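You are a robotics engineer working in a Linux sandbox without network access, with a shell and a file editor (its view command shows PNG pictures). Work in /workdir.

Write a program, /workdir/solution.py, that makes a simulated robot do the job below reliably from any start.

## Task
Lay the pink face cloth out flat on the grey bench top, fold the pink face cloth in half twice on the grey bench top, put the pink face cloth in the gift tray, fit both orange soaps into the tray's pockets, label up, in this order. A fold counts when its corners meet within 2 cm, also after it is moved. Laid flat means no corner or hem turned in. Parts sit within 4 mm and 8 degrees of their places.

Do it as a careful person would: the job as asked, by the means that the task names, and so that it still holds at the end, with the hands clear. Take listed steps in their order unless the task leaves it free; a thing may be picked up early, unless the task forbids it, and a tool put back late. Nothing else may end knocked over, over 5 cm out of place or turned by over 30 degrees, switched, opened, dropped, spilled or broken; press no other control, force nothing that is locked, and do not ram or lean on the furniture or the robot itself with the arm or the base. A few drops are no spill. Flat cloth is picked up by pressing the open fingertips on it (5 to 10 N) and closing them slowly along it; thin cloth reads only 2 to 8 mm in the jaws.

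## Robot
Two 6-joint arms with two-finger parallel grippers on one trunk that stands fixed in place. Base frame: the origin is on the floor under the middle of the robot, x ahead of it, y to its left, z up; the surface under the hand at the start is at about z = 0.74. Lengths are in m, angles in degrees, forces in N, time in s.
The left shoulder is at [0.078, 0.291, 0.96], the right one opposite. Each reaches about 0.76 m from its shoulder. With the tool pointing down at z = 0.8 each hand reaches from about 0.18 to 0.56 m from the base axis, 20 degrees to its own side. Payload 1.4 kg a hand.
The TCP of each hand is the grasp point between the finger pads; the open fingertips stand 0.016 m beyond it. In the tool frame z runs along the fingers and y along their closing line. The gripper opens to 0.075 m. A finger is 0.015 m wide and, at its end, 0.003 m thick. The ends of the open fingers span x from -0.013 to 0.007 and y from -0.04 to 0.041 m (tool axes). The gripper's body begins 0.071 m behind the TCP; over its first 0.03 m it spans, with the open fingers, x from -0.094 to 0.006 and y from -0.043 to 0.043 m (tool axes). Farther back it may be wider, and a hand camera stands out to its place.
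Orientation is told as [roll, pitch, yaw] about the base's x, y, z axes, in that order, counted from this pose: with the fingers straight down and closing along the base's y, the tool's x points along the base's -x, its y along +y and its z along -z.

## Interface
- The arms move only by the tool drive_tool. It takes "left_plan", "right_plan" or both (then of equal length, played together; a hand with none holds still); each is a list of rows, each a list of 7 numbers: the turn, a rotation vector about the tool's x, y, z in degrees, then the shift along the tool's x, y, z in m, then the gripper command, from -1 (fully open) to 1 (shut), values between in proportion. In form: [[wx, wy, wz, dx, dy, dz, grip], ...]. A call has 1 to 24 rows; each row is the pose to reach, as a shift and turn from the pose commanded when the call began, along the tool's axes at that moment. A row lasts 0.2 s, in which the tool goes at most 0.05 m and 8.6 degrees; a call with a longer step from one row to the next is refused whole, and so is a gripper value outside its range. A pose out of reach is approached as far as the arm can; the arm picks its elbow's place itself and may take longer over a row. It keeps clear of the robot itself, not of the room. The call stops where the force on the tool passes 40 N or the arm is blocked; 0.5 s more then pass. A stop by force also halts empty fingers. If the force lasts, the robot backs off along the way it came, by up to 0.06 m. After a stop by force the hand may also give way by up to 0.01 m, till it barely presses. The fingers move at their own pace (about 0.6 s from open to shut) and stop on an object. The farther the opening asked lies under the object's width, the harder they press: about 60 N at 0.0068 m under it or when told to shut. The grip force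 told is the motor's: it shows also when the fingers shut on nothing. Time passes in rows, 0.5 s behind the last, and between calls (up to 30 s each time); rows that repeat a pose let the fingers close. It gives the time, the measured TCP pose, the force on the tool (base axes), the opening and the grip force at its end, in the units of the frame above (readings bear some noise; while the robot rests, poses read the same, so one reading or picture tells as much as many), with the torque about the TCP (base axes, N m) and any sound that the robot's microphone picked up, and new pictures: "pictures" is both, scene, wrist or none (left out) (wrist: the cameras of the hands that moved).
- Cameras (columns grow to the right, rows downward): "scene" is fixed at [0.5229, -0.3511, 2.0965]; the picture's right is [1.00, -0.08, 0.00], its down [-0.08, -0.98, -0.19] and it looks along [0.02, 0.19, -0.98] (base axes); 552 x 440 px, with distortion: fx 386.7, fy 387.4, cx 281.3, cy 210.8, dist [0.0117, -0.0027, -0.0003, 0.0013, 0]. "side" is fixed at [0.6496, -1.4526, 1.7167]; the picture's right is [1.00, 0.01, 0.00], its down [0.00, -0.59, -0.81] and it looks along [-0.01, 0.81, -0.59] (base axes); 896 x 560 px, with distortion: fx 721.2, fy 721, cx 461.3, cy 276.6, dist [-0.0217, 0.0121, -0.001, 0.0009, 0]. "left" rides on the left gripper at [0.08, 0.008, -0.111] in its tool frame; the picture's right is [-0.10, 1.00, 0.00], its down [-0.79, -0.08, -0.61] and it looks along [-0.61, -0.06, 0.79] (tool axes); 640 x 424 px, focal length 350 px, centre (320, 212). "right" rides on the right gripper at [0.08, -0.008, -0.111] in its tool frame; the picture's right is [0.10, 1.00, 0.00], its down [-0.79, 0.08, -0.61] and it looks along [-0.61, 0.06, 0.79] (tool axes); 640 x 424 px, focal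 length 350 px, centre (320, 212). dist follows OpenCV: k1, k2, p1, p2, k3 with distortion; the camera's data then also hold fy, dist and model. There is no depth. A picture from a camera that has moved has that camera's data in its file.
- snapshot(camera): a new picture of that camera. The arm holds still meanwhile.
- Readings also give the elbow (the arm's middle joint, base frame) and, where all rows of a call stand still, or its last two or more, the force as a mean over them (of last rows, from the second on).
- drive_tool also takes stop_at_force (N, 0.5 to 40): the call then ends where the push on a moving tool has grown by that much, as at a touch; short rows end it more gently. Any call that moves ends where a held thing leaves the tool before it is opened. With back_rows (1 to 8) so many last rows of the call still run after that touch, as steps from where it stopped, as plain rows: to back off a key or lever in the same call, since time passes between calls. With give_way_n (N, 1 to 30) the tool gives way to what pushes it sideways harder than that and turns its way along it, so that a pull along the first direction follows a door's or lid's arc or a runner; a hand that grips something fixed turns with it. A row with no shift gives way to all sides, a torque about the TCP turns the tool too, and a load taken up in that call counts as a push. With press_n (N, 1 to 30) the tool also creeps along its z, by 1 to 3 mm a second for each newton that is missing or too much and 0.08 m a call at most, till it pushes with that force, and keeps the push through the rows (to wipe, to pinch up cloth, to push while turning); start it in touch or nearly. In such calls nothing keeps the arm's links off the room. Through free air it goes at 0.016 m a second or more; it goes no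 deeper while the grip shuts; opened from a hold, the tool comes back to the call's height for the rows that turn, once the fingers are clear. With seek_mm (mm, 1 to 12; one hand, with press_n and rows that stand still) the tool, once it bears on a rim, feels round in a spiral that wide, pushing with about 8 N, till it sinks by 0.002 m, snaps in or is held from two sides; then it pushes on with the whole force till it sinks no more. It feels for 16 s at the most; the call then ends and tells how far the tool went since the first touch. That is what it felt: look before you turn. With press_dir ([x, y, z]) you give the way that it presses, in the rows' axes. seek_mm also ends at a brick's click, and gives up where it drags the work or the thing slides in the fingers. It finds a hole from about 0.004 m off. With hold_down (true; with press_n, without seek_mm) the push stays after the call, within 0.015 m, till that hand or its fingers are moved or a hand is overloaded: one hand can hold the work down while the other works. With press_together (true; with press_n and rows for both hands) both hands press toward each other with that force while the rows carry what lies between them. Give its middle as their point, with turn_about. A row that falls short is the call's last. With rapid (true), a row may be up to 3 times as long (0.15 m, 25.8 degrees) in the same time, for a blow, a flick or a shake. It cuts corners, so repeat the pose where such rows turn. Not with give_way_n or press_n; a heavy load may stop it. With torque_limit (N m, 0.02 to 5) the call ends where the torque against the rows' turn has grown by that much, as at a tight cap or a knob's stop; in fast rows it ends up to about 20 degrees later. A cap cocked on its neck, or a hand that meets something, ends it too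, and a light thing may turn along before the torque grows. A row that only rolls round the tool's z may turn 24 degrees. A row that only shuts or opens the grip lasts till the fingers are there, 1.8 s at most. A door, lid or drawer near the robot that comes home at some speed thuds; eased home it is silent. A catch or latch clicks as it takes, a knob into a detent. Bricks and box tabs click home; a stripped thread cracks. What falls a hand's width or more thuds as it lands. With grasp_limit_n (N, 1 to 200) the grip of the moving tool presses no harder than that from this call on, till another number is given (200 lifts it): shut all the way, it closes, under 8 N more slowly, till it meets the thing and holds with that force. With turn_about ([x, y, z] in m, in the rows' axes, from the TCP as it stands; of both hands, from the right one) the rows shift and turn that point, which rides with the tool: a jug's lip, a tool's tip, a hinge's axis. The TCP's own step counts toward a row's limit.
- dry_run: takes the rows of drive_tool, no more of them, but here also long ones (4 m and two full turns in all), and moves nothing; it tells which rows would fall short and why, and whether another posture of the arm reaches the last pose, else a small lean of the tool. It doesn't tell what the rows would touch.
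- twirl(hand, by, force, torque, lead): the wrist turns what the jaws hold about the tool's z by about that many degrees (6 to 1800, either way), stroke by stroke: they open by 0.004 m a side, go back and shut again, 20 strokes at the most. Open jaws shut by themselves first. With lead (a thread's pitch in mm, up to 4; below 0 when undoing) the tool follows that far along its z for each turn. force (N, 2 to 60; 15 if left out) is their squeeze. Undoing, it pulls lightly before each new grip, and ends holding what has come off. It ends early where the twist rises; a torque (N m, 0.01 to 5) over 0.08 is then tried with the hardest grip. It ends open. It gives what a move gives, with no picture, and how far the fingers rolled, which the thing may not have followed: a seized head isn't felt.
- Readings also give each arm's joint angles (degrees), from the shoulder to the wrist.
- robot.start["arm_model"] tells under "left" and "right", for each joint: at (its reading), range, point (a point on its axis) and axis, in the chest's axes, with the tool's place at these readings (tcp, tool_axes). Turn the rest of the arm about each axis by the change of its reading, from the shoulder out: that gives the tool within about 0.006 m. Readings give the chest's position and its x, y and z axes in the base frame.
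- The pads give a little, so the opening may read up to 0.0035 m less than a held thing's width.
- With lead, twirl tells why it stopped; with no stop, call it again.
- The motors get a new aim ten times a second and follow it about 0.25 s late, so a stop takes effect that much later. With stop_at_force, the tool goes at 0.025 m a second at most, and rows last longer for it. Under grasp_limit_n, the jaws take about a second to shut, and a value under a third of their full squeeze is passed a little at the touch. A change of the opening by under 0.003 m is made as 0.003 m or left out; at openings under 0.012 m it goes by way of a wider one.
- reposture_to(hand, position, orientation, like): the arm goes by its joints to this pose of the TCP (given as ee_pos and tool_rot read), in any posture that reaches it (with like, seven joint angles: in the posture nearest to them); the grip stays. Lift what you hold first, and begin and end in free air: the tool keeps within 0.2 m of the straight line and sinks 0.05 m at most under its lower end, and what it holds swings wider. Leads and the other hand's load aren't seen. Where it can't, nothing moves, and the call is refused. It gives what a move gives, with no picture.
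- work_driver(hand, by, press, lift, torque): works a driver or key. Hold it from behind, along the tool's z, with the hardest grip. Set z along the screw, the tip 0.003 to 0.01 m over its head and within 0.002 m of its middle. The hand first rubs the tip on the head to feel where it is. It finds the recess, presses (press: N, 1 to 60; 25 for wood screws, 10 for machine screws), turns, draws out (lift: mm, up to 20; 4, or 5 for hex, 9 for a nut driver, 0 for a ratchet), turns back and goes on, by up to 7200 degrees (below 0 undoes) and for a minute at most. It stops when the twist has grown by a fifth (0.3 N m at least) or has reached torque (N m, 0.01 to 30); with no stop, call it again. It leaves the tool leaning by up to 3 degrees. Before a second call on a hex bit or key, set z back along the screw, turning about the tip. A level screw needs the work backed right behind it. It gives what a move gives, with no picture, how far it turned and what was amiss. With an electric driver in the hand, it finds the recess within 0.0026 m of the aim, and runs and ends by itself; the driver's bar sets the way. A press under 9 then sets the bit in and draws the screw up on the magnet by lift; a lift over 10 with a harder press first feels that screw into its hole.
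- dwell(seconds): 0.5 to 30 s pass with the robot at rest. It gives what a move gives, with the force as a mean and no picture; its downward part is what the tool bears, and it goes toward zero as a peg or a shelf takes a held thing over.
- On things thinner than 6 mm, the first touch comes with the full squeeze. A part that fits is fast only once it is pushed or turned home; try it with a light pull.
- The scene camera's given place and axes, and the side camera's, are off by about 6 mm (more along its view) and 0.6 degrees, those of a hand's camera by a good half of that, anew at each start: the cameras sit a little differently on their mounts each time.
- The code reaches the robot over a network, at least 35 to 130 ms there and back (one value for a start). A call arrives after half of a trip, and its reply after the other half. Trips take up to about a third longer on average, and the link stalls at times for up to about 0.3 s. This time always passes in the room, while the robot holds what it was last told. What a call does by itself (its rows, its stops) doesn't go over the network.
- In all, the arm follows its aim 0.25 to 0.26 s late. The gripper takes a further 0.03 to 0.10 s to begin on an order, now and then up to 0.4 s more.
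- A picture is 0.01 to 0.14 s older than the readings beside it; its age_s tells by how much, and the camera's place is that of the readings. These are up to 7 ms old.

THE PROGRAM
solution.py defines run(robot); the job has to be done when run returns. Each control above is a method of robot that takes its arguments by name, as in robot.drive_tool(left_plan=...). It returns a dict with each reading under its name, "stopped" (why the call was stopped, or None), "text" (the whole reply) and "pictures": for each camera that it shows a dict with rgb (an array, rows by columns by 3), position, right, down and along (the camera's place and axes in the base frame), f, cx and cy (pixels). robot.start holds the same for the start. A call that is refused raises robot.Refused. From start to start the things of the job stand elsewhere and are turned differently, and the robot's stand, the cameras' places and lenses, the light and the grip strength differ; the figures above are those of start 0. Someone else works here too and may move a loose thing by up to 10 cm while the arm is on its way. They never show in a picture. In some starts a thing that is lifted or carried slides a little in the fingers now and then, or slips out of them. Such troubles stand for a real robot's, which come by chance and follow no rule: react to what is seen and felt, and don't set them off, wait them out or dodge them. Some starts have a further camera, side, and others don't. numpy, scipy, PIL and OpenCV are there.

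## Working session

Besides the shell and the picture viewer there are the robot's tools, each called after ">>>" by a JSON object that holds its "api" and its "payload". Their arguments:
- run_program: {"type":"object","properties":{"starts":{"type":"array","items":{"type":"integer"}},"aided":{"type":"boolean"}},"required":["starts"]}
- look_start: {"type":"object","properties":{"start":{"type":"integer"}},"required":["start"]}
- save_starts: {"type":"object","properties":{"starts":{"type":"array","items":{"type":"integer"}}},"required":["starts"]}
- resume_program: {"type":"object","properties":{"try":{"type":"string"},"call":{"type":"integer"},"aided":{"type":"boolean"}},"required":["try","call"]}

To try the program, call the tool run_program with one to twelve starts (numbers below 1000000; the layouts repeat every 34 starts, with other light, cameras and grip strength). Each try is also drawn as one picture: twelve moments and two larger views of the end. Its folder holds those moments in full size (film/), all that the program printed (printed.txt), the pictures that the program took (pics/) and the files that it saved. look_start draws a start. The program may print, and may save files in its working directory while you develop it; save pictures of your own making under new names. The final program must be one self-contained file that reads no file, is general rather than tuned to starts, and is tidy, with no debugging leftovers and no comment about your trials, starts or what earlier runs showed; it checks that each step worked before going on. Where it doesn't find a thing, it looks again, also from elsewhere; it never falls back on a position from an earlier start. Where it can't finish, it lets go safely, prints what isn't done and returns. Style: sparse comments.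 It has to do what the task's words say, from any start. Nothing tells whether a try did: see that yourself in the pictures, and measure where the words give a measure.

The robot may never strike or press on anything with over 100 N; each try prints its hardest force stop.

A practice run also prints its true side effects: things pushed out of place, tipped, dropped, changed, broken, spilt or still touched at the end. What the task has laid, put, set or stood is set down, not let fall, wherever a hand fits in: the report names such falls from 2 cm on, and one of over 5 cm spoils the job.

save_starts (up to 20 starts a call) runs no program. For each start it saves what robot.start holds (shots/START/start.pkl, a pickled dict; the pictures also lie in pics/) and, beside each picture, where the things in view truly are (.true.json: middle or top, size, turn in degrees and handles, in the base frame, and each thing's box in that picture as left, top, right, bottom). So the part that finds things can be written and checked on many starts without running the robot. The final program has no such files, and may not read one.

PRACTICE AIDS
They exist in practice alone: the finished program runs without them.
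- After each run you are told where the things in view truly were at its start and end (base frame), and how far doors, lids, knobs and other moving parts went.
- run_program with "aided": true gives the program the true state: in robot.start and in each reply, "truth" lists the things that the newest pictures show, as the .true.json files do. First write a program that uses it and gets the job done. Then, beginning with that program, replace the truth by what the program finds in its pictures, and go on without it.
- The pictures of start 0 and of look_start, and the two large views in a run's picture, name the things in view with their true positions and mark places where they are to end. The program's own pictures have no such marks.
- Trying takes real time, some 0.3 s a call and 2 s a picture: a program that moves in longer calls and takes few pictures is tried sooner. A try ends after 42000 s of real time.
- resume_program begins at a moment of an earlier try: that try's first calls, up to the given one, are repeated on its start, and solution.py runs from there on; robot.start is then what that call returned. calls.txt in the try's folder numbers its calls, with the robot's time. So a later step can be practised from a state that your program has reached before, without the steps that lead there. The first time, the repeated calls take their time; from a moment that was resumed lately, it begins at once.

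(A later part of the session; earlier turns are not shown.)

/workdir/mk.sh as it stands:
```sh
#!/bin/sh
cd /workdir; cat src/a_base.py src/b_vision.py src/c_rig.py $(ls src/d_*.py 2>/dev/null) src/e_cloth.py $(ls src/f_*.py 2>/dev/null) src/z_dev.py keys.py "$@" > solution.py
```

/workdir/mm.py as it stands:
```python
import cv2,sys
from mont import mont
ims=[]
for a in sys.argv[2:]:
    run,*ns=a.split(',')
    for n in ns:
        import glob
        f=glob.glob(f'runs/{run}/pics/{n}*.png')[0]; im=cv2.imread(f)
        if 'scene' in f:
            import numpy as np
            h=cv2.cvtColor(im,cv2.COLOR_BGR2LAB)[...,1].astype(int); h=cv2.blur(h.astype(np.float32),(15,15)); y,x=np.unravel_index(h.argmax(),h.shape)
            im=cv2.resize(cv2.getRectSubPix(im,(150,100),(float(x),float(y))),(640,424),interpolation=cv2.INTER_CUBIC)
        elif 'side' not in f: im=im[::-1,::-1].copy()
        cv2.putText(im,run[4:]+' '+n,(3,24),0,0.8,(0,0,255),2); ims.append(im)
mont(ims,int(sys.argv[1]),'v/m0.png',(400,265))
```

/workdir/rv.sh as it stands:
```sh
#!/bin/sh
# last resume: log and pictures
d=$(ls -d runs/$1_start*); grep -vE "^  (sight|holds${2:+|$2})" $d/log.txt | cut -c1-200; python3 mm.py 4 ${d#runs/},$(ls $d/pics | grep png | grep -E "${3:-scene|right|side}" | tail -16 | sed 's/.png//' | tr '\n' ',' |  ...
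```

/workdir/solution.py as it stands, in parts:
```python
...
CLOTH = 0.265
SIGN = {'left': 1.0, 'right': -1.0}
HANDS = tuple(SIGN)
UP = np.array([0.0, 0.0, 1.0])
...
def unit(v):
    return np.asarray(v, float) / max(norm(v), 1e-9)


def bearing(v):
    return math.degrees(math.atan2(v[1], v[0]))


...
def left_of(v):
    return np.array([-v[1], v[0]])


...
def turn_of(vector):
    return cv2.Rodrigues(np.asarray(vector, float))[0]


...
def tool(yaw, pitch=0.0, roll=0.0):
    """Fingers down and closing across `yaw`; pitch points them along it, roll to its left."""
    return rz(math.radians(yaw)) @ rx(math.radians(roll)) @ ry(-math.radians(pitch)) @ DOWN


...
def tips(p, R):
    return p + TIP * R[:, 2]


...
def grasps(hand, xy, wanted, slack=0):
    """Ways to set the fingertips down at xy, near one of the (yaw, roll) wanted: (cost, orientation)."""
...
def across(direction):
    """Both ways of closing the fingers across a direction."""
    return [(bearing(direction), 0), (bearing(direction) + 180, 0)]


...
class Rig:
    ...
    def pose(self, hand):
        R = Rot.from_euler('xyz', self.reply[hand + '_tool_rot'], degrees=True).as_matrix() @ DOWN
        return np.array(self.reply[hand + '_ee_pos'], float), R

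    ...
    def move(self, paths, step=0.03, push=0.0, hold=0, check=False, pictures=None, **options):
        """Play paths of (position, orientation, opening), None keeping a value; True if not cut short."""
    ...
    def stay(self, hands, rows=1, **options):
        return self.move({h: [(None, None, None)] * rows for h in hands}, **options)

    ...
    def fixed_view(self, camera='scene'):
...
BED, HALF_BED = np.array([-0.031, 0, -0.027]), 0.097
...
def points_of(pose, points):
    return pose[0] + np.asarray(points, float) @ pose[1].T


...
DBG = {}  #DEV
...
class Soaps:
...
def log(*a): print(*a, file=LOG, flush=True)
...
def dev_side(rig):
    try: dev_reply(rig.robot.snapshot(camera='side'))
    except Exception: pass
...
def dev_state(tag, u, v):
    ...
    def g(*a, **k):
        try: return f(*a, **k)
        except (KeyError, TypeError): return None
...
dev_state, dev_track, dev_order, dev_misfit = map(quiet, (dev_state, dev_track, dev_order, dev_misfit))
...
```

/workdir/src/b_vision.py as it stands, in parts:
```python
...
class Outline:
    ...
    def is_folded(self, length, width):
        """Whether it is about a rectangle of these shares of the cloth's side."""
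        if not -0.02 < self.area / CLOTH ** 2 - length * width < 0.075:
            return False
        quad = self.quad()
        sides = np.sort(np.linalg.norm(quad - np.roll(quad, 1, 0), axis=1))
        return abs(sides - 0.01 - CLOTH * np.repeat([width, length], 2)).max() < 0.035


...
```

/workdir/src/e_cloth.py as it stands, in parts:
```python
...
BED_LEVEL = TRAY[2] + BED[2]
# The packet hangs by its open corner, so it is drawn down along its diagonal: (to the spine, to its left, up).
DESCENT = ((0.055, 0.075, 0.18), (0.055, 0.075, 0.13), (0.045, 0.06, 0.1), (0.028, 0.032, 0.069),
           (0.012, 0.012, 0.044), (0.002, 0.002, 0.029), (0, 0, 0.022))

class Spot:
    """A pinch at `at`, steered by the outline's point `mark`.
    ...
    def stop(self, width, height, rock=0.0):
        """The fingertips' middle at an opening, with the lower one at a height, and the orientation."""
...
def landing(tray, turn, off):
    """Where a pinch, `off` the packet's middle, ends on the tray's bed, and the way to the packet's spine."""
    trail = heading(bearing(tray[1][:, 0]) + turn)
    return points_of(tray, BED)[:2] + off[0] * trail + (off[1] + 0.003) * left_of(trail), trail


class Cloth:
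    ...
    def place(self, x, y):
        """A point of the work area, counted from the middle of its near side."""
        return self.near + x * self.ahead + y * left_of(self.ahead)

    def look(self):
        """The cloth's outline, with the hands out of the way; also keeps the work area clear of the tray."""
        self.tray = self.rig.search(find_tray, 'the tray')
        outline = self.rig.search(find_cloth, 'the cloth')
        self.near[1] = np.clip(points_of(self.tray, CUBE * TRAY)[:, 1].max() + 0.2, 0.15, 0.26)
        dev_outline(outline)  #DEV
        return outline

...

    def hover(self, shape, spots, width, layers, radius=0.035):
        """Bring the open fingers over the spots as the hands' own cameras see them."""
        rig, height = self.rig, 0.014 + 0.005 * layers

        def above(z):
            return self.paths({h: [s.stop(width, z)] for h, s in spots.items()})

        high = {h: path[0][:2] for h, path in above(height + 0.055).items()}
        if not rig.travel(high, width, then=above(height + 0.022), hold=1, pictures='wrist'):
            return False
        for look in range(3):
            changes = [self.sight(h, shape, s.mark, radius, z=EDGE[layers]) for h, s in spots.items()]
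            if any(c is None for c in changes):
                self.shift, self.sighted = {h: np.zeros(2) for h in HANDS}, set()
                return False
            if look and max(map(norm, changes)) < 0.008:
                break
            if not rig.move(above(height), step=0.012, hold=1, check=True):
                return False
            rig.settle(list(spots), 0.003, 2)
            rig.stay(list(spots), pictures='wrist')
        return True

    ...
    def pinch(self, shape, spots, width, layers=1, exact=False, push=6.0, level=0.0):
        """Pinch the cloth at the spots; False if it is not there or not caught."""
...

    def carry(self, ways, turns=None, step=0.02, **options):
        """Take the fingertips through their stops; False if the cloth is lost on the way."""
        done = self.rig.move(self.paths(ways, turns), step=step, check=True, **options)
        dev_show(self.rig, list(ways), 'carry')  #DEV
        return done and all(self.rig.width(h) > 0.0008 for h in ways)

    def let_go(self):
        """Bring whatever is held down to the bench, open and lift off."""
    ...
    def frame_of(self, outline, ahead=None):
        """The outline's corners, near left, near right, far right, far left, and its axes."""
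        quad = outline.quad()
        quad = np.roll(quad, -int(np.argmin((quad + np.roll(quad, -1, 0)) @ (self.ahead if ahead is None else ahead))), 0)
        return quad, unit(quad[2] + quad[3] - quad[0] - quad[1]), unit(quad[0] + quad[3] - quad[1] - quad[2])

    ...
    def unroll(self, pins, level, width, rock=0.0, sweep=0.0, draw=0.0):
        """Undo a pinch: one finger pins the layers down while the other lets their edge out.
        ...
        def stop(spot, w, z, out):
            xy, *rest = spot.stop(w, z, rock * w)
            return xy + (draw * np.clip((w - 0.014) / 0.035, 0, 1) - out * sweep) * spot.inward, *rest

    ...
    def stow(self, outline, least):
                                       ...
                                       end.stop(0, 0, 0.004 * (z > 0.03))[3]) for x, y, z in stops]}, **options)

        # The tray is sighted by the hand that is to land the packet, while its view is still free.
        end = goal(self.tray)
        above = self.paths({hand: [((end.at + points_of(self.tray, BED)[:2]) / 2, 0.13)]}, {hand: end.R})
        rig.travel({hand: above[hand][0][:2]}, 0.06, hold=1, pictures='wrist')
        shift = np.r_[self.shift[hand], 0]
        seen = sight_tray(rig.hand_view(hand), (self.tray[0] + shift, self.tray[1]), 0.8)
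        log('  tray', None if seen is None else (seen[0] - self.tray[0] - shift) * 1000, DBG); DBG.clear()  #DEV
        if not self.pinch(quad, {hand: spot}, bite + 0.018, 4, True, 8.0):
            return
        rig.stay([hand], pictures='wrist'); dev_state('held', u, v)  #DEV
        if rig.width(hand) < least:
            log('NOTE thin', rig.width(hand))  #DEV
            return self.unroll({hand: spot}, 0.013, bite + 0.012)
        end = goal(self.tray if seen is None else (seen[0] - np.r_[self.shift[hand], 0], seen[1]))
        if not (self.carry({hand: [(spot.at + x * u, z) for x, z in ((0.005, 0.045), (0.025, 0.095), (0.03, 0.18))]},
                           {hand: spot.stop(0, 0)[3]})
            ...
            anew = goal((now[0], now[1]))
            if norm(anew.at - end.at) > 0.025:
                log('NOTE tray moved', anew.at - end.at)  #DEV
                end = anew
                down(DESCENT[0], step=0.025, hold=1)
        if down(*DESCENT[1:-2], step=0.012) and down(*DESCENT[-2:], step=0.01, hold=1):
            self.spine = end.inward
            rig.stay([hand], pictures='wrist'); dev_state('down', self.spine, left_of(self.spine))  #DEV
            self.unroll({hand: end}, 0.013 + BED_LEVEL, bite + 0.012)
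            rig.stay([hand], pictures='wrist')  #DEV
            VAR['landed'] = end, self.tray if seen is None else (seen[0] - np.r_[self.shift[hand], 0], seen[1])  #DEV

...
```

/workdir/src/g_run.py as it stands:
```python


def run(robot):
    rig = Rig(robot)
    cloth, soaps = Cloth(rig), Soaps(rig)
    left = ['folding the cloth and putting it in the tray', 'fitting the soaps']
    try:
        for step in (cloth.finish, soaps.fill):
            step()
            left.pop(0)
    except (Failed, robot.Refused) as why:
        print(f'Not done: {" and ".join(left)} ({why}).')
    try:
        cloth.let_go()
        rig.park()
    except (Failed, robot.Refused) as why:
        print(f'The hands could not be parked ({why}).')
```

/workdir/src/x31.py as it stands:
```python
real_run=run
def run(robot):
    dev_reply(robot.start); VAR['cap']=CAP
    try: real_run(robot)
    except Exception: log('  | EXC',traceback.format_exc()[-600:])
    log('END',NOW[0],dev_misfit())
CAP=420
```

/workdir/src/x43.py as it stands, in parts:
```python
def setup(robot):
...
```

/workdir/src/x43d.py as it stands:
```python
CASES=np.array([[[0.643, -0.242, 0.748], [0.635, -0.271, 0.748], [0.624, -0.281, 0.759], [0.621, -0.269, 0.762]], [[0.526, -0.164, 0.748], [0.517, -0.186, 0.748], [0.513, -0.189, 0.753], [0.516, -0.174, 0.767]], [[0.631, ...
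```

View /workdir/v/m0.png

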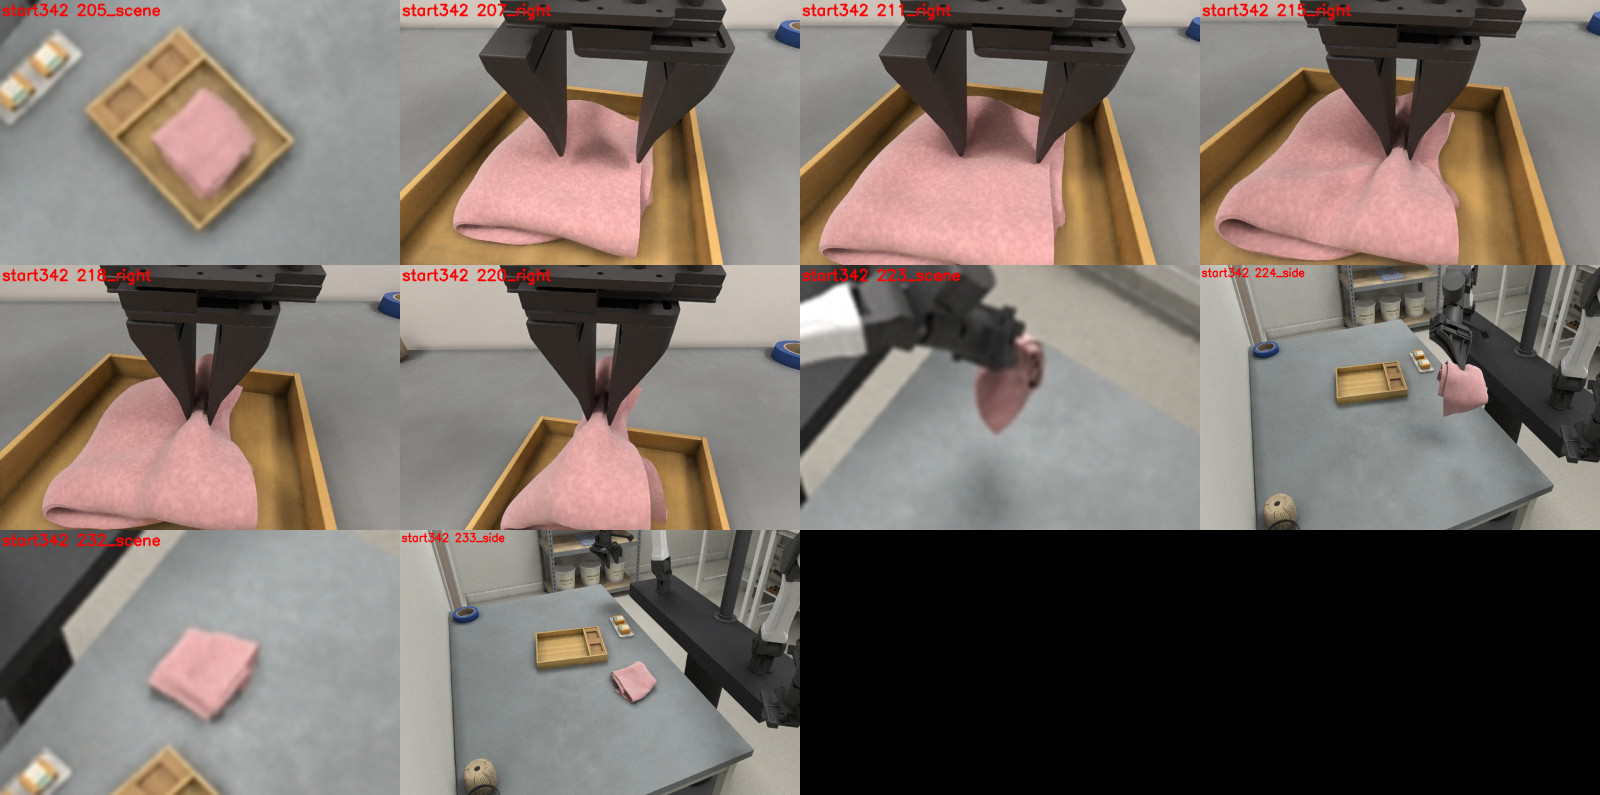

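```bash
cd /workdir && cat src/x40.py src/x39.py; cat fake.py | head -80; cat hp.py hq.py ps.py
```

```text
def cycle(self, outline, V):
    log('STOW'); log('VARIANT', V)
    rig, hand, bite = self.rig, 'right', V.get('bite', 0.054)
    quad, u, v = self.frame_of(outline, self.spine)
    at = quad[1] + V.get('inset', 0.02) * unit(quad[0] - quad[1]) + bite * u
    w = left_of(self.ahead); home = self.place(0.13, -0.08); yaw = bearing(u) - 90
    turns = self.steady(hand, (at - 0.025 * u, yaw, 8), (at, yaw, 40), (home + 0.06 * w, 0, 40), (home, 0, 35), (home - 0.025 * w, 0, 10), least=VAR['least'])
    if not turns: return self.slide(quad, self.place(0.08, -0.06))
    R = tool(yaw, pitch_of(turns[0])); log('  plans', [(0, round(pitch_of(R)), 0)])
    spot = Spot(at, quad[1] + 0.02 * v, R, u, V.get('step', 0.012))
    if not self.pinch(quad, {hand: spot}, min(bite + 0.018, 0.074), 4, True, 8.0): return
    rig.stay([hand], pictures='wrist'); dev_state('held', u, v)
    if rig.width(hand) < 0.005:
        log('NOTE thin', rig.width(hand)); return self.unroll({hand: spot}, 0.013, bite + 0.012)
    end = Spot(home, None, tool(0, pitch_of(R)), w, 0.008, spot.trim)
    def down(*stops, **options):
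        return self.carry({hand: [(end.at + x * w + y * left_of(w), self.floor[hand] + z, None, end.stop(0, 0, 0.004 * (z > 0.03))[3]) for x, y, z in stops]}, **options)
    self.carry({hand: [(spot.at + x * u, z) for x, z in ((0.005, 0.045), (0.025, 0.095), (0.03, 0.18))]}, {hand: spot.stop(0, 0)[3]})
    D = V.get('D', DESCENT)
    down(D[0], step=0.025, hold=1)
    down(*D[1:5], step=0.012)
    down(*D[5:], step=0.01, hold=1, pictures='wrist'); dev_state('down', w, left_of(w))
    self.unroll({hand: end}, V.get('level', 0.013), min(bite + 0.012, 0.074), draw=V.get('draw', 0.0))
    self.spine = w
real_run=run
def run(robot):
    dev_reply(robot.start); VAR['cap']=CAP
    key=int(abs(robot.start['pictures']['scene']['position'][0])*1e4)
    VAR['least']=(6,12,16)[key//7%3]
    Soaps.fill=lambda self:None
    def put_in(self, outline):
        if not outline.is_folded(0.5,0.5): return outline
        VAR['cap']=1e9
        for i in range(N):
            if not 0.2 < outline.area / CLOTH ** 2 < 0.34: break
            k=(i+key)%len(VARIANTS)
            outline = self.attempt(cycle, self, outline, dict(VARIANTS[k],k=k))
            dev_state('stow', self.spine, left_of(self.spine)); log('BED area', round(outline.area / CLOTH ** 2, 3))
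        raise TimeoutError
    Cloth.put_in=put_in
    try: real_run(robot)
    except TimeoutError: pass
    except Exception: log('  | EXC',traceback.format_exc()[-600:])
    log('END',NOW[0])
CAP=240; N=6
H=DESCENT[:4]
VARIANTS=[dict(D=H+((0.01,0.01,0.046),(0,0,0.032),(0,0,0.026)),level=0.021),
 dict(D=H+((0.01,0.01,0.05),(0,0,0.038),(0,0,0.032)),level=0.029),
 dict(D=H+((0.004,0.01,0.046),(-0.006,0,0.033),(-0.003,0,0.026)),level=0.021,inset=0.014,draw=0.006)]
def hanging(robot, floor):
    dev_reply(robot.start); VAR['cap'] = 1e9
    rig = Rig(robot); job = Cloth(rig)
    for h in HANDS:
        p, R = rig.pose(h)
        rig.reply = robot.reposture_to(hand=h, position=p.tolist(), orientation=Rot.from_matrix(R @ DOWN).as_euler('xyz', degrees=True).tolist())
        rig.arms[h].sent = rig.arms[h].goal = (p, R)
    rig.arms['right'].width = 0.0012
    job.floor['right'] = floor
    VAR['pairs'] = dict(left=(ORD[2], ORD[3]), right=(ORD[1], ORD[0]))
    return rig, job
def run(robot):
    try:
        rig, job = hanging(robot, 0.0069)
        hand = 'right'; w = heading(180)
        end = Spot(np.array([0.46, 0.03]), None, tool(90, 20), w, 0.008, 0.012)
        def shot(tag):
            rig.stay(HANDS, pictures='wrist'); dev_state(tag, w, left_of(w)); dev_show(rig, hand, tag)
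        def down(*stops, **options):
            return job.carry({hand: [(end.at + x * w + y * left_of(w), job.floor[hand] + z, None, end.stop(0, 0, 0.004 * (z > 0.03))[3]) for x, y, z in stops]}, **options)
        down(DESCENT[0], step=0.025, hold=1)
        rig.travel({'left': leaning('left', (0.46, 0.2), 0.1, tool(-90, 35))}, SPAN)
        down(*DESCENT[1:-2], step=0.012)
        rig.move({'left': [(*leaning('left', (0.465, 0.1), 0.045, tool(-90, 35)), None)]}); shot('d1')
        down(*DESCENT[-2:], step=0.01, hold=1); shot('down')
        for wd in np.linspace(0.014, 0.066, 7):
            xy, z, _, R = end.stop(wd, job.floor[hand] + 0.013)
            job.carry({hand: [(xy, z, wd, R)]}); shot('open')
        rig.rise([hand], 0.06); shot('up')
    except Exception: log('  | EXC',traceback.format_exc()[-600:])
    log('END',NOW[0])
ORD=[3,2,1,0]
# dry check: kinematic robot with a painted flat cloth
import pickle,json,sys,numpy as np,cv2
G={}; exec(open('solution.py').read(),G); globals().update({k:v for k,v in G.items() if not k.startswith('__')})
import os
SEQ=eval(os.environ.get('SEQ','[0,1,2,3,4]'))
class Fake:
    class Refused(Exception): pass
    def __init__(s,n):
        s.start=pickle.load(open(f'shots/{n}/start.pkl','rb')); s.start['truth']=json.load(open(f'shots/{n}/pics/000_scene.true.json'))['things']; s.st=dict(s.start); s.looks=0
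        s.polys=[None,[(.54,.28),(.30,.27),(.29,.02),(.46,.04),(.53,.15)],[(.575,.283),(.31,.283),(.31,.018),(.575,.018)],[(.47,.283),(.335,.283),(.335,.018),(.47,.018)],[(.47,.15),(.335,.15),(.335,.018),(.47,.018)],[(.415,.128),(.28,.128),(.28,-.008),(.415,-.008)]]
        v=View(s.start['pictures']['scene']); v.balance(); o=find_cloth(v); s.polys[0]=o.points; t=find_tray(v); G['find_tray']=lambda view,*a:t; s.polys.append(points_of(t,BED+np.array([[1,1,0],[-1,1,0],[-1,-1,0],[1,-1,0]])*0.068)[:,:2])
    def paint(s,cam):
        cam=dict(cam); im=np.full(cam['rgb'].shape,150,np.uint8); P=np.array(s.polys[SEQ[min(max(s.looks-1,0),len(SEQ)-1)]]); P=np.vstack([np.linspace(a,b,30) for a,b in zip(P,np.roll(P,-1,0))])
        cv2.fillPoly(im,[np.clip(View(cam).pixels(np.c_[P,np.full(len(P),0.743)]),-5000,5000).astype(np.int32)],(220,160,162)); cam['rgb']=im; return cam
    def drive_tool(s,**k):
        s.st=dict(s.st); s.st['text']=''; s.st['pictures']={}
        for h in('left','right'):
            if h+'_plan' in k:
                rows=np.array(k[h+'_plan']); assert len(rows)<=24
                assert np.linalg.norm(np.diff(np.vstack([np.zeros(3),rows[:,3:6]]),axis=0),axis=1).max()<=(0.15 if k.get("rapid") else 0.05)
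                R=Rot.from_euler('xyz',s.st[h+'_tool_rot'],degrees=True).as_matrix()@DOWN; r=rows[-1]
                p=np.array(s.st[h+'_ee_pos'])+R@r[3:6]; R=R@Rot.from_rotvec(r[:3],degrees=True).as_matrix()
                s.st[h+'_ee_pos']=list(p); s.st[h+'_tool_rot']=list(Rot.from_matrix(R@DOWN).as_euler('xyz',degrees=True))
                s.st[h+'_width']=max(float(os.environ.get("W",0.008)),(1-r[6])/2*SPAN); s.st[h+'_finger_force']=50*(r[6]>0.9)
                if k.get('pictures'):
                    g=SIGN[h]; A=np.array([[-0.10*g,1,0],[-.79,-.08*g,-.61],[-.61,-.06*g,.79]])@R.T
                    s.st['pictures'][h]=s.paint(dict(s.start['pictures'][h],position=p+R@[0.08,0.008*g,-0.111],right=A[0],down=A[1],along=A[2]))
        s.st['time_s']+=0.2*len(rows)+0.6
        return s.st
    def reposture_to(s,hand,position,orientation):
        s.st=dict(s.st); s.st[hand+'_ee_pos']=position; s.st[hand+'_tool_rot']=orientation; return s.st
    def dry_run(s,**k):
        assert all(len(v)<=24 for v in k.values()); return dict(text='every row is in reach')
    def snapshot(s,camera):
        s.looks+=camera=='scene'; return dict(truth=s.start['truth'],text='',pictures={camera:s.paint(s.start['pictures'][camera])})
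for n in map(int,sys.argv[1:]):
    f=Fake(n); G['run'](f); print(n,f.st['time_s'])
from ps import *
import solution as so
from mont import mont
def post(s):
    d=s['d']; t=tray_pics(s)
    if not t: return None
    if s['name'][:3]!='058': return t[2]
    k=int(t[2].split('/')[-1][:3]); return [f for f in s['fs'] if int(f.split('/')[-1][:3])>k][0][:-4]+'png'
def top(f,z=0.025,res=0.0006):
    v=so.View(pic(f)); 
    # tool pose from the camera
    A=np.array([[0.10,1.0,0.0],[-0.79,0.08,-0.61],[-0.61,0.06,0.79]]); U,_,Vt=np.linalg.svd(A); A=U@Vt
    R=v.axes.T@A; p=v.at-R@np.array([0.08,-0.008,-0.111])
    v.hide_gripper(p,R,0.066); v.balance()
    c=so.tips(p,R)[:2]; u=so.unit(R[:2,1])
    P=so.Patch(v,c-0.17,c+0.17,res,so.BENCH+z); m=cv2.morphologyEx(P.pink(),cv2.MORPH_CLOSE,np.ones((5,5),np.uint8))
    k=max(cv2.findContours(m,cv2.RETR_EXTERNAL,cv2.CHAIN_APPROX_NONE)[0],key=cv2.contourArea)[:,0]
    B=np.array([u,so.left_of(u)]); pts=(P.place(k)-c)@B.T
    xs,ys=np.meshgrid(np.arange(-0.06,0.14,res),np.arange(-0.06,0.1,res)); w=c+xs[...,None]*B[0]+ys[...,None]*B[1]
    uv=v.pixels(np.concatenate([w,np.full_like(xs,so.BENCH+z)[...,None]],-1)).astype(np.float32)
    im=cv2.remap(v.rgb,uv,None,cv2.INTER_LINEAR)[...,::-1].astype(np.uint8).copy()
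    return pts,im,np.r_[B@(v.at[:2]-c),v.at[2]-so.BENCH-z]
if __name__=='__main__':
    S=[s for s in samples(['056','057','058','062']) if post(s)]; S.sort(key=lambda s:-s['fin'][6]); ims=[]
    import pickle
    for s in S:
        pts,im,cam=top(post(s)); f=s['fin']; s['pts']=pts; s['cam']=cam
        cv2.polylines(im,[((pts+0.06)/0.0006).astype(np.int32)],True,(0,255,0),1)
        cv2.putText(im,f"{s['name']} M{f[6]:.0f}",(3,16),0,0.55,(0,0,255),2); cv2.putText(im,' '.join(f'{x:.0f}' for x in f[:6]),(3,258),0,0.55,(255,0,0),2); ims.append(im)
    pickle.dump(S,open('v/post.pkl','wb'))
    mont(ims[:25],5,'v/m0.png'); mont(ims[25:],5,'v/m1.png')
import pickle,numpy as np,cv2,math
import solution as so
from solution import unit,left_of,wrap,fit_line,norm
S=pickle.load(open('v/post.pkl','rb'))
def resample(p,step=0.0005):
    if cv2.contourArea(p.astype(np.float32),True)<0: p=p[::-1]
    p=sum(np.roll(p,k,0) for k in range(-2,3))/5
    ring=np.vstack([p,p[:1]]); run=np.r_[0,np.cumsum(np.linalg.norm(np.diff(ring,axis=0),axis=1))]; at=np.arange(0,run[-1],step)
    return np.c_[np.interp(at,run,ring[:,0]),np.interp(at,run,ring[:,1])]
def feats(s):
    p=resample(s['pts']); cam=s['cam']
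    k=int(np.argmin(p@[1,1])); p=np.roll(p,160-k,0)[:520]   # anticlockwise: open edge, corner, hem, spine
    a=np.roll(p,-7,0)-p; b=p-np.roll(p,7,0)
    bend=wrap(np.degrees(np.arctan2(a[:,1],a[:,0])-np.arctan2(b[:,1],b[:,0]))); bend=np.convolve(bend,np.ones(3)/3,'same')
    pk=[i for i in range(80,250) if bend[i]>35 and bend[i]>=bend[i-8:i+9].max()]
    D=p[pk[-1]]; sp=200+int(np.argmax(p[200:]@[1,-0.6])); hem=p[pk[-1]:sp+1]
    u=unit(hem[-1]-hem[0]); bow=-((hem-hem[0])@left_of(u)).min()
    e=p[pk[0]-70:pk[0]-6]; vv=fit_line(e)[1]; vv*=np.sign(vv[1]); uu=-left_of(vv)
    def at(q,dz): return cam[:2]+(q-cam[:2])*(cam[2]-dz)/cam[2]
    D3=at(D,0.003); out=[np.array([uu,vv])@(at(p[i],dz)-D3)*1000 for i,dz in zip(pk[-2::-1],(-0.007,-0.016,-0.017))]
    ang=math.degrees(math.atan2(u[1],u[0]))
    return out,bow*1000,ang,norm(hem[-1]-hem[0])*1000,math.degrees(math.atan2(uu[1],uu[0]))
for s in S:
    f=np.array(s['fin'][:6]); o,bow,ang,L,a2=feats(s)
    print(s['name'],'M%2.0f'%s['fin'][6],'A-D',(-f[4:6]).astype(int),'C-D',(f[2:4]-f[4:6]).astype(int),'B-D',(f[:2]-f[4:6]).astype(int),'|',*[x.round().astype(int) for x in o],'| bow %.0f ang %.0f edge %.0f L %.0f'%(bow,ang,a2,L),'cam',(s['cam']*1000).round())
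import re,glob,json,os,numpy as np,cv2
def nums(s): return [float(x) for x in re.findall(r'-?\d+\.?\d*',s)]
def pic(f):
    j=json.load(open(f[:-3]+'json')); j['rgb']=cv2.imread(f)[...,::-1].copy(); return j
def samples(runs):
    out=[]
    for r in runs:
        for d in sorted(glob.glob(f'runs/{r}_start*')):
            L=open(d+'/log.txt').read().split('\n')
            st={}
            for l in L:
                if l.startswith('ST ') and 'max=' in l:
                    t=l.split()[1]
                    if t=='fold2' and 'held' not in st or t not in st: st[t]=nums(l.split(t,1)[1])
            key='open' if 'open' in st else 'stow'
            if key not in st or 'down' not in st: continue
            calls=[l.split() for l in open(d+'/calls.txt')]
            fs=sorted(glob.glob(d+'/pics/*_right.json'))
            out.append(dict(d=d,name=d[5:].replace('_start','_'),st=st,fin=st[key],fs=fs))
    return out
if __name__=='__main__':
    S=samples(['056','057','058','062']); print(len(S)); print(open(S[0]['fs'][5]).read())
def tray_pics(s):
    """right-hand pictures: sequence around the landing"""
    d=s['d']; scenes=sorted(int(f.split('/')[-1][:3]) for f in glob.glob(d+'/pics/*_scene.png'))
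    rs=[(int(f.split('/')[-1][:3]),f[:-4]+'png') for f in s['fs']]
    # the 'tray now' snapshot is the scene picture followed by exactly down/open pictures
    best=None
    for k in scenes:
        before=[r for r in rs if r[0]<k]; after=[r for r in rs if r[0]>k]
        if before and len(after)>=2 and k-before[-1][0]<=7 and 3<=after[0][0]-k<=8 and 3<=after[1][0]-after[0][0]<=7:
            im=cv2.imread(before[-1][1]).astype(int)[:150,200:440]
            if ((im[...,2]-im[...,1])>20).mean()>0.5: return before[-1][1],after[0][1],after[1][1]
    return None
```

```bash
cd /workdir && ./rv.sh 065 | head -70; ls runs/065_start342/pics | grep png | tr '\n' ' '
```

```text
LOOK t=235/4 area=0.26 angles=[111, 125, 101, 103] open=0.25 top=0.782 oc=[[0.621, -0.269, 0.762], [0.624, -0.281, 0.759], [0.635, -0.271, 0.748], [0.643, -0.242, 0.748]]
ST start B[-30, 1] C[-41, 9] D[-29, 15] max=43 z [8, 8, 19, 22] A [-175, -682] top 42 t=235
  pinch   t=254 r p=[ 0.618 -0.245  0.778] e=[ 3.1 -1.4  1.1] rot=[ -0.  17. 125.] F=[1. 1. 3.] w=0.0043 ff=50.1
ST held B[-30, -2] C[-40, 7] D[-28, 11] max=42 z [9, 8, 21, 19] A [-177, -683] top 47 t=254
level 0.016 0.0 True 0.0043
  carry   t=256 r p=[ 0.615 -0.246  0.85 ] e=[ 0.8 -2.9 -5.3] rot=[ -2.  17. 124.] F=[-2. -0. -4.] w=0.004 ff=49.6
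ST up B[-31, 0] C[-43, 8] D[-27, 10] max=45 z [8, 8, 19, 83] A [-176, -685] top 111 t=256
  carry   t=262 r p=[0.523 0.057 1.136] e=[ -0.9  -1.4 -10.7] rot=[ -3. -62.  40.] F=[-8. -7. -7.] w=0.004 ff=49.7
ST hang B[45, 117] C[17, 118] D[16, 69] max=121 z [248, 133, 217, 364] A [99, -575] top 434 t=262
  carry   t=267 r p=[0.314 0.063 0.764] e=[-0.8 -4.   1. ] rot=[-1.  1. 39.] F=[2. 2. 6.] w=0.004 ff=50.4
LOOK t=282/142 area=0.38 angles=[122, 122, 92, 80] open=0.37 top=0.777 oc=[[0.323, 0.023, 0.743], [0.437, 0.116, 0.743], [0.506, 0.101, 0.743], [0.481, 0.027, 0.747]]
PULL left [0.317 0.032] [0.28 0.27]
  pinch   t=293 l p=[0.33  0.025 0.759] e=[ 4.3 -3.1  1.8] rot=[-1.  0. 54.] F=[ 1.  1. 11.] w=0.0072 ff=43.6
  carry   t=294 l p=[0.322 0.061 0.797] e=[ 1.9 -2.8  1.2] rot=[-0.  0. 54.] F=[ 4. -4. -1.] w=0.0068 ff=42.7
  carry   t=297 l p=[0.283 0.265 0.762] e=[-5.2 -1.4 -0.8] rot=[0. 1. 2.] F=[ 0. -2.  3.] w=0.0058 ff=36.6
LOOK t=312/215 area=0.44 angles=[117, 107, 78, 122] open=0.43 top=0.773 oc=[[0.257, 0.268, 0.743], [0.402, 0.18, 0.743], [0.488, 0.105, 0.743], [0.378, 0.093, 0.749]]
PULL left [0.374 0.102] [0.31 0.03]
  pinch   t=328 l p=[0.388 0.102 0.762] e=[-1.8 -1.6  4.9] rot=[-0.  1. 53.] F=[ 0. -1. 13.] w=0.005 ff=13.6
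  carry   t=329 l p=[0.383 0.093 0.795] e=[ 2.7  0.2 -1.1] rot=[-1.  0. 53.] F=[-1.  1. -3.] w=0.0047 ff=12.9
  carry   t=330 l p=[0.322 0.035 0.763] e=[-4.7  3.4 -0.4] rot=[ 1.  0. 47.] F=[2. 1. 5.] w=0.0047 ff=12.5
LOOK t=347/296 area=0.45 angles=[109, 57, 95] open=0.45 top=0.774 oc=[[0.229, 0.235, 0.743], [0.393, 0.159, 0.743], [0.474, 0.09, 0.743], [0.312, 0.032, 0.744]]
PULL left [0.231 0.246] [0.31 0.03]
  pinch   t=359 l p=[0.254 0.216 0.752] e=[-0.6 -7.1 -4.1] rot=[ -2.  15. -20.] F=[-0. -1.  8.] w=0.0086 ff=29.2
  carry   t=360 l p=[0.275 0.186 0.793] e=[ 9.  -5.1 -2.2] rot=[ -0.  14. -20.] F=[ 2.  1. -4.] w=0.0076 ff=24.9
  carry   t=362 l p=[0.326 0.01  0.765] e=[-3.6  0.7  1.9] rot=[-0.  0. 17.] F=[-6.  6.  4.] w=0.0076 ff=23.9
LOOK t=369/350 area=0.29 angles=[127, 106, 129, 139, 69] open=0.28 top=0.799 oc=[[0.314, 0.005, 0.743], [0.392, 0.131, 0.743], [0.485, 0.096, 0.743], [0.352, -0.012, 0.743]]
PULL left [0.365 0.147] [0.28 0.27]
  | ['stopped in row 7 (left hand): the held thing left the tool; the commanded pose is now the measured one']
  pinch   t=382 l p=[0.378 0.113 0.761] e=[5.  2.  4.1] rot=[  2.   0. -60.] F=[ 1. -0. 11.] w=0.0079 ff=46.0
  carry   t=383 l p=[0.364 0.127 0.793] e=[ 3.6 -2.1 -3. ] rot=[  1.  -0. -60.] F=[ 5. -4. -1.] w=0.0072 ff=41.1
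  carry   t=385 l p=[0.286 0.233 0.763] e=[-2.7 -0.6  0. ] rot=[ -0.   1. -59.] F=[ 0. -5.  7.] w=0.0072 ff=41.4
LOOK t=392/451 area=0.30 angles=[103, 111, 142, 66] open=0.29 top=0.796 oc=[[0.219, 0.145, 0.743], [0.312, 0.254, 0.742], [0.407, 0.203, 0.743], [0.272, 0.107, 0.744]]
PULL left [0.269 0.115] [0.31 0.03]
  pinch   t=403 l p=[0.267 0.116 0.762] e=[-7.3 -1.8  5. ] rot=[ 2.  1. 73.] F=[-1. -0. 17.] w=0.0076 ff=27.6
  carry   t=405 l p=[0.282 0.1   0.796] e=[ 1.3 -5.1 -0.3] rot=[-1.  1. 73.] F=[-1.  1. -3.] w=0.0065 ff=22.7
  carry   t=406 l p=[0.317 0.03  0.767] e=[ 1.4 -2.8  4. ] rot=[-1.  0. 49.] F=[-5.  4.  4.] w=0.0065 ff=21.6
LOOK t=413/530 area=0.30 angles=[103, 138, 102, 132, 132, 71] open=0.29 top=0.8 oc=[[0.264, 0.067, 0.745], [0.327, 0.211, 0.743], [0.435, 0.149, 0.743], [0.303, 0.036, 0.744]]
PULL left [0.461 0.173] [0.55 0.32]
  pinch   t=434 l p=[0.446 0.145 0.76 ] e=[-0.8 -2.3  2.8] rot=[  -0.    0. -138.] F=[-3. -1. 11.] w=0.009 ff=50.2
  carry   t=436 l p=[0.464 0.165 0.792] e=[ 3.1 -4.5 -3.7] rot=[   1.    0. -130.] F=[-1. -1. -3.] w=0.0086 ff=50.2
  carry   t=437 l p=[0.542 0.293 0.764] e=[ 5.1 -1.4  1.2] rot=[  1.   1. -95.] F=[-11.   1.   2.] w=0.0083 ff=50.0
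LOOK t=446/613 area=0.31 angles=[109, 137, 93, 126, 66] open=0.31 top=0.798 oc=[[0.445, 0.109, 0.744], [0.411, 0.269, 0.743], [0.537, 0.29, 0.743], [0.496, 0.114, 0.744]]
  | EXC Traceback (most recent call last):
  File "solution.py", line 2047, in run
    o = job.spread(o, False)
  File "solution.py", line 1355, in spread
    before, outline = outline, self.attempt(move, outline, *details)
                               ~~~~~~~~~~~~^^^^^^^^^^^^^^^^^^^^^^^^^
  File "solution.py", line 1165, in attempt
    if NOW[0] > VAR['cap']: raise TimeoutError  #DEV
                            ^^^^^^^^^^^^^^^^^^
TimeoutError

END 445.7
205_scene.png 208_right.png 213_right.png 217_right.png 219_right.png 223_scene.png 224_side.png 233_scene.png 235_left.png 238_left.png 250_scene.png 252_left.png 255_left.png 268_scene.png 270_left.png 274_left.png 286_scene.png 288_left.png 291_left.png 304_scene.png 306_left.png 310_left.png 322_scene.png 326_left.png 330_left.png 342_scene.png 
```

```bash
cd /workdir && cp src/e_cloth.py v/e_cloth_066.py && python3 - <<'E'
import re
s=open('src/e_cloth.py').read()
s=s.replace("""DESCENT = ((0.055, 0.075, 0.18), (0.055, 0.075, 0.13), (0.045, 0.06, 0.1), (0.028, 0.032, 0.069),
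           (0.012, 0.012, 0.044), (0.002, 0.002, 0.029), (0, 0, 0.022))""",
"""DESCENT = ((0.047, 0.075, 0.18), (0.047, 0.075, 0.13), (0.037, 0.06, 0.1), (0.018, 0.03, 0.069),
           (0, 0.006, 0.046), (-0.01, -0.006, 0.033), (-0.005, -0.003, 0.022))
DRAW = 0.012""")
s=s.replace("""    return points_of(tray, BED)[:2] + off[0] * trail + (off[1] + 0.003) * left_of(trail), trail
""","""    return points_of(tray, BED)[:2] + (off[0] - DRAW - 0.002) * trail + (off[1] + 0.003) * left_of(trail), trail


def levelled(pose, pivot):
    \"\"\"A pose that a hand camera saw, rid of the hand's own unknown lean about a point.\"\"\"
    Q = turn_of(np.cross(pose[1][:, 2], UP))
    return pivot + Q @ (pose[0] - pivot), Q @ pose[1]
""")
s=s.replace("""        log('  tray', None if seen is None else (seen[0] - self.tray[0] - shift) * 1000, DBG); DBG.clear()  #DEV
        if not self.pinch(quad, {hand: spot}, bite + 0.018""","""        seen = seen and levelled(seen, tips(*rig.pose(hand)))
        log('  tray', None if seen is None else (seen[0] - self.tray[0] - shift) * 1000, DBG); DBG.clear()  #DEV
        if not self.pinch(quad, {hand: spot}, bite + 0.018""")
s=s.replace("self.unroll({hand: end}, 0.013 + BED_LEVEL, bite + 0.012)","self.unroll({hand: end}, 0.013 + BED_LEVEL, bite + 0.012, draw=DRAW)")
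s=s.replace("""    def hover(self, shape, spots, width, layers, radius=0.035):
        \"\"\"Bring the open fingers over the spots as the hands' own cameras see them.\"\"\"
        rig, height = self.rig, 0.014 + 0.005 * layers
""","""    def hover(self, shape, spots, width, layers, radius=0.035, level=0.0):
        \"\"\"Bring the open fingers over the spots as the hands' own cameras see them.\"\"\"
        rig, height = self.rig, level + 0.014 + 0.005 * layers
""")
s=s.replace("""    def carry(self, ways""","""    def skim(self, shape, spots, layers, level=0.0):
        \"\"\"Close the fingers ever lower over the spots, till they have caught the topmost layer.\"\"\"
        rig, width, empty = self.rig, 0.044, list(spots)

        def go(*stops, **options):
            paths = self.paths({h: [s.stop(w, level + z) for w, z in stops] for h, s in spots.items()})
            return rig.move({h: paths[h] for h in empty}, step=0.008, **options)

        if not self.hover(shape, spots, width, layers, level=level + 0.008):
            return False
        for z in np.arange(0.007 * layers, -0.005, -0.003):
            go((None if z < 0 else width, z + 0.008), (width, z + 0.008), (width, z), hold=1) if 0 else go((width, z + 0.008), (width, z), hold=1)
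            go(*[(w, z) for w in (0.037, 0.031, 0.025, 0.019, 0.013, 0)], hold=3)
            log('  skim', round(1000 * z), [rig.width(h) for h in spots])  #DEV
            empty = [h for h in empty if rig.width(h) < 0.002]
            if not empty:
                return True
            go((0, z + 0.012))
        return False

    def carry(self, ways""")
s=s.replace("go((None if z < 0 else width, z + 0.008), (width, z + 0.008), (width, z), hold=1) if 0 else go((width, z + 0.008), (width, z), hold=1)","go((width, z + 0.015), (width, z), hold=1)")
open('src/e_cloth.py','w').write(s)
b=open('src/b_vision.py').read()
b=b.replace("if not -0.02 < self.area / CLOTH ** 2 - length * width < 0.075:","if not -0.04 < self.area / CLOTH ** 2 - length * width < 0.075:")
open('src/b_vision.py','w').write(b)
E
cat > src/x45.py <<'E'
def run(robot):
    try:
        rig, job, o = setup(robot)
        quad, u, v = job.frame_of(o, job.spine); c = quad.mean(0)
        dev_state('start', u, v); log('u', bearing(u))
        inward = unit(u - v); at = quad[0] + 0.033 * inward
        cost, R, hand = min(((*g, h) for h in HANDS for g in grasps(h, at, across(inward), 60)[:1]), key=lambda g: g[0])
        log(hand, cost)
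        spot = Spot(at, quad[0], R)
        ok = job.skim(o.points, {hand: spot}, 4, BED_LEVEL)
        rig.stay([hand], pictures='wrist')
        s = SIGN[hand]; turn = {hand: tool(0)}
        far, near = job.place(0.1, -0.1 * s), job.place(0.1, 0.13 * s)
        job.carry({hand: [(at, 0.12)]}, {hand: spot.R}, pictures='wrist'); dev_state('up', u, v)
        job.carry({hand: [(at, 0.33), (far, 0.35)]}, turn, 0.035, hold=4); rig.fixed_view(); dev_side(rig); dev_state('hang', u, v)
        job.carry({hand: [(far, 0.27), (far + 0.25 * (near - far), 0.15), (far + 0.6 * (near - far), 0.06), (near, 0.015)]}, turn, 0.03)
        job.let_go(); o = job.look(); dev_side(rig)
    except Exception: log('  | EXC',traceback.format_exc()[-600:])
    log('END',NOW[0])
E
./mk.sh src/x43d.py src/x43.py src/x45.py; python3 -c "import ast;ast.parse(open('solution.py').read())"
```

```text
(no output)
```

>>> {"api": "resume_program", "payload": {"try": "057_start342", "call": 174, "aided": true}}

```text
start 342: the program ran to its end; ended at 304 s after 36 calls; force stops 0; side effects: none; picture: runs/067_start342/film.png
truly, at the start (base frame, m): pink face cloth middle [0.692, 0.328, 0.758], its own corners [[0.685, 0.354, 0.743], [0.561, 0.329, 0.745], [0.607, 0.318, 0.764], [0.762, 0.249, 0.743]], 36% lying open; grey bench top top [0.595, -0.13, 0.74], turned -90.0 degrees; gift tray top [0.57, -0.204, 0.745], turned 169.0 degrees; wooden gift tray middle [0.54, -0.198, 0.756], turned 169.0 degrees; lemongrass guest soap middle [0.282, -0.235, 0.754], turned -97.0 degrees; lemongrass guest soap middle [0.273, -0.313, 0.754], turned -97.0 degrees; white soap tray middle [0.277, -0.274, 0.744], turned -97.0 degrees
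truly, at the end (base frame, m): pink face cloth middle [0.44, 0.124, 0.752], its own corners [[0.404, 0.031, 0.743], [0.345, 0.143, 0.743], [0.408, 0.17, 0.743], [0.469, 0.162, 0.743]], 43% lying open; grey bench top top [0.595, -0.13, 0.74], turned -90.0 degrees; gift tray top [0.57, -0.204, 0.745], turned 169.0 degrees; wooden gift tray middle [0.54, -0.198, 0.756], turned 169.0 degrees; lemongrass guest soap middle [0.282, -0.235, 0.754], turned -97.0 degrees; lemongrass guest soap middle [0.273, -0.313, 0.754], turned -97.0 degrees; white soap tray middle [0.277, -0.274, 0.744], turned -97.0 degrees
```

```bash
cd /workdir; ./rv.sh 067 | head -70
```

```text
LOOK t=235/5 area=0.26 angles=[111, 125, 101, 103] open=0.25 top=0.782 oc=[[0.621, -0.269, 0.762], [0.624, -0.281, 0.759], [0.635, -0.271, 0.748], [0.643, -0.242, 0.748]]
ST start B[-30, 1] C[-41, 9] D[-29, 15] max=43 z [8, 8, 19, 22] A [-175, -682] top 42 t=235
u 84.16685129514943
right 0.0
  skim 28 [0.0014]
  skim 25 [0.0007]
  skim 22 [0.0011]
  skim 19 [0.004]
  carry   t=285 r p=[ 0.53  -0.238  0.871] e=[ 1.6 -2.2 -4.7] rot=[-2. -4. 35.] F=[-1. -0. -4.] w=0.004 ff=50.0
ST up B[-30, 0] C[-62, 21] D[-45, 78] max=96 z [8, 8, 25, 60] A [-175, -682] top 124 t=285
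  carry   t=291 r p=[0.407 0.23  1.086] e=[ -3.8  -2.8 -11.8] rot=[ 55. -29. -15.] F=[ -8. -11.  -6.] w=0.0036 ff=49.8
ST hang B[8, 16] C[91, 82] D[25, 35] max=115 z [99, 57, 186, 260] A [229, -383] top 341 t=291
  carry   t=295 r p=[0.421 0.019 0.773] e=[1.7 3.6 1.8] rot=[ 1.  0. -1.] F=[0. 1. 3.] w=0.0036 ff=51.0
LOOK t=304/265 area=0.43 angles=[111, 109, 102, 101] open=0.43 top=0.77 oc=[[0.404, 0.031, 0.743], [0.345, 0.143, 0.743], [0.408, 0.17, 0.743], [0.469, 0.162, 0.743]]
END 303.7
```

View /workdir/v/m0.png

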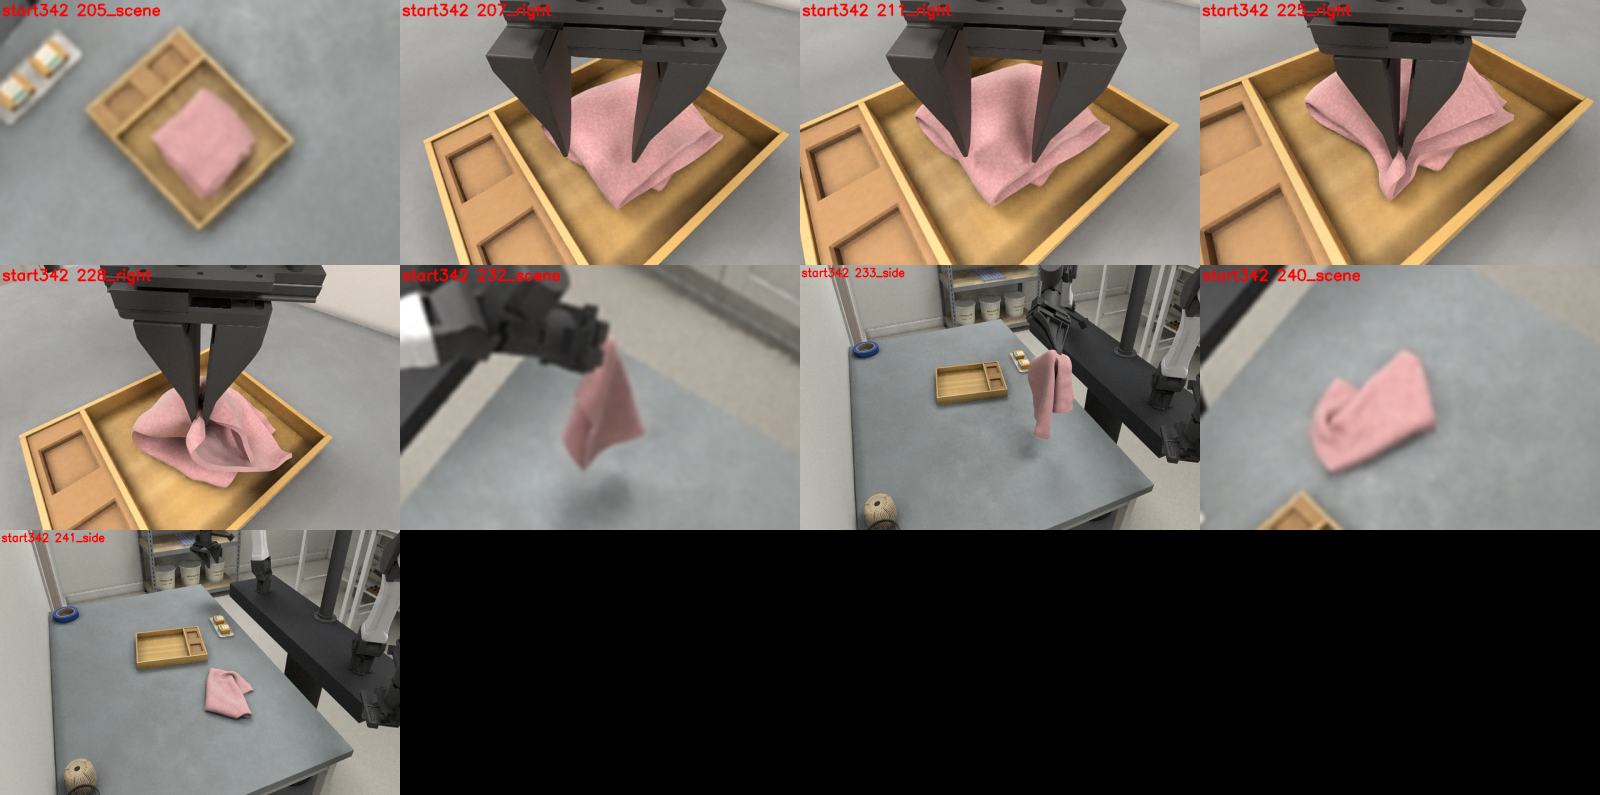

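```bash
cd /workdir && ./mk.sh src/g_run.py src/x31.py && W=0.0104 SEQ="[0,1,2,3,4,4,6]" python3 fake.py 4; grep EXC -A12 log.txt; grep -E "^(FOLD|STOW|END|BED)" log.txt
```

```text
Not done: fitting the soaps (a soap is not to be seen).
4 285.3999999999998
FOLD1
FOLD2
STOW
BED along -69.0 73.0 across -69.0 73.0 area 0.274 overhang -0.024 tray [ 0.445 -0.244]
END 285.3999999999998  tray [0.444, -0.238] -79.0
```

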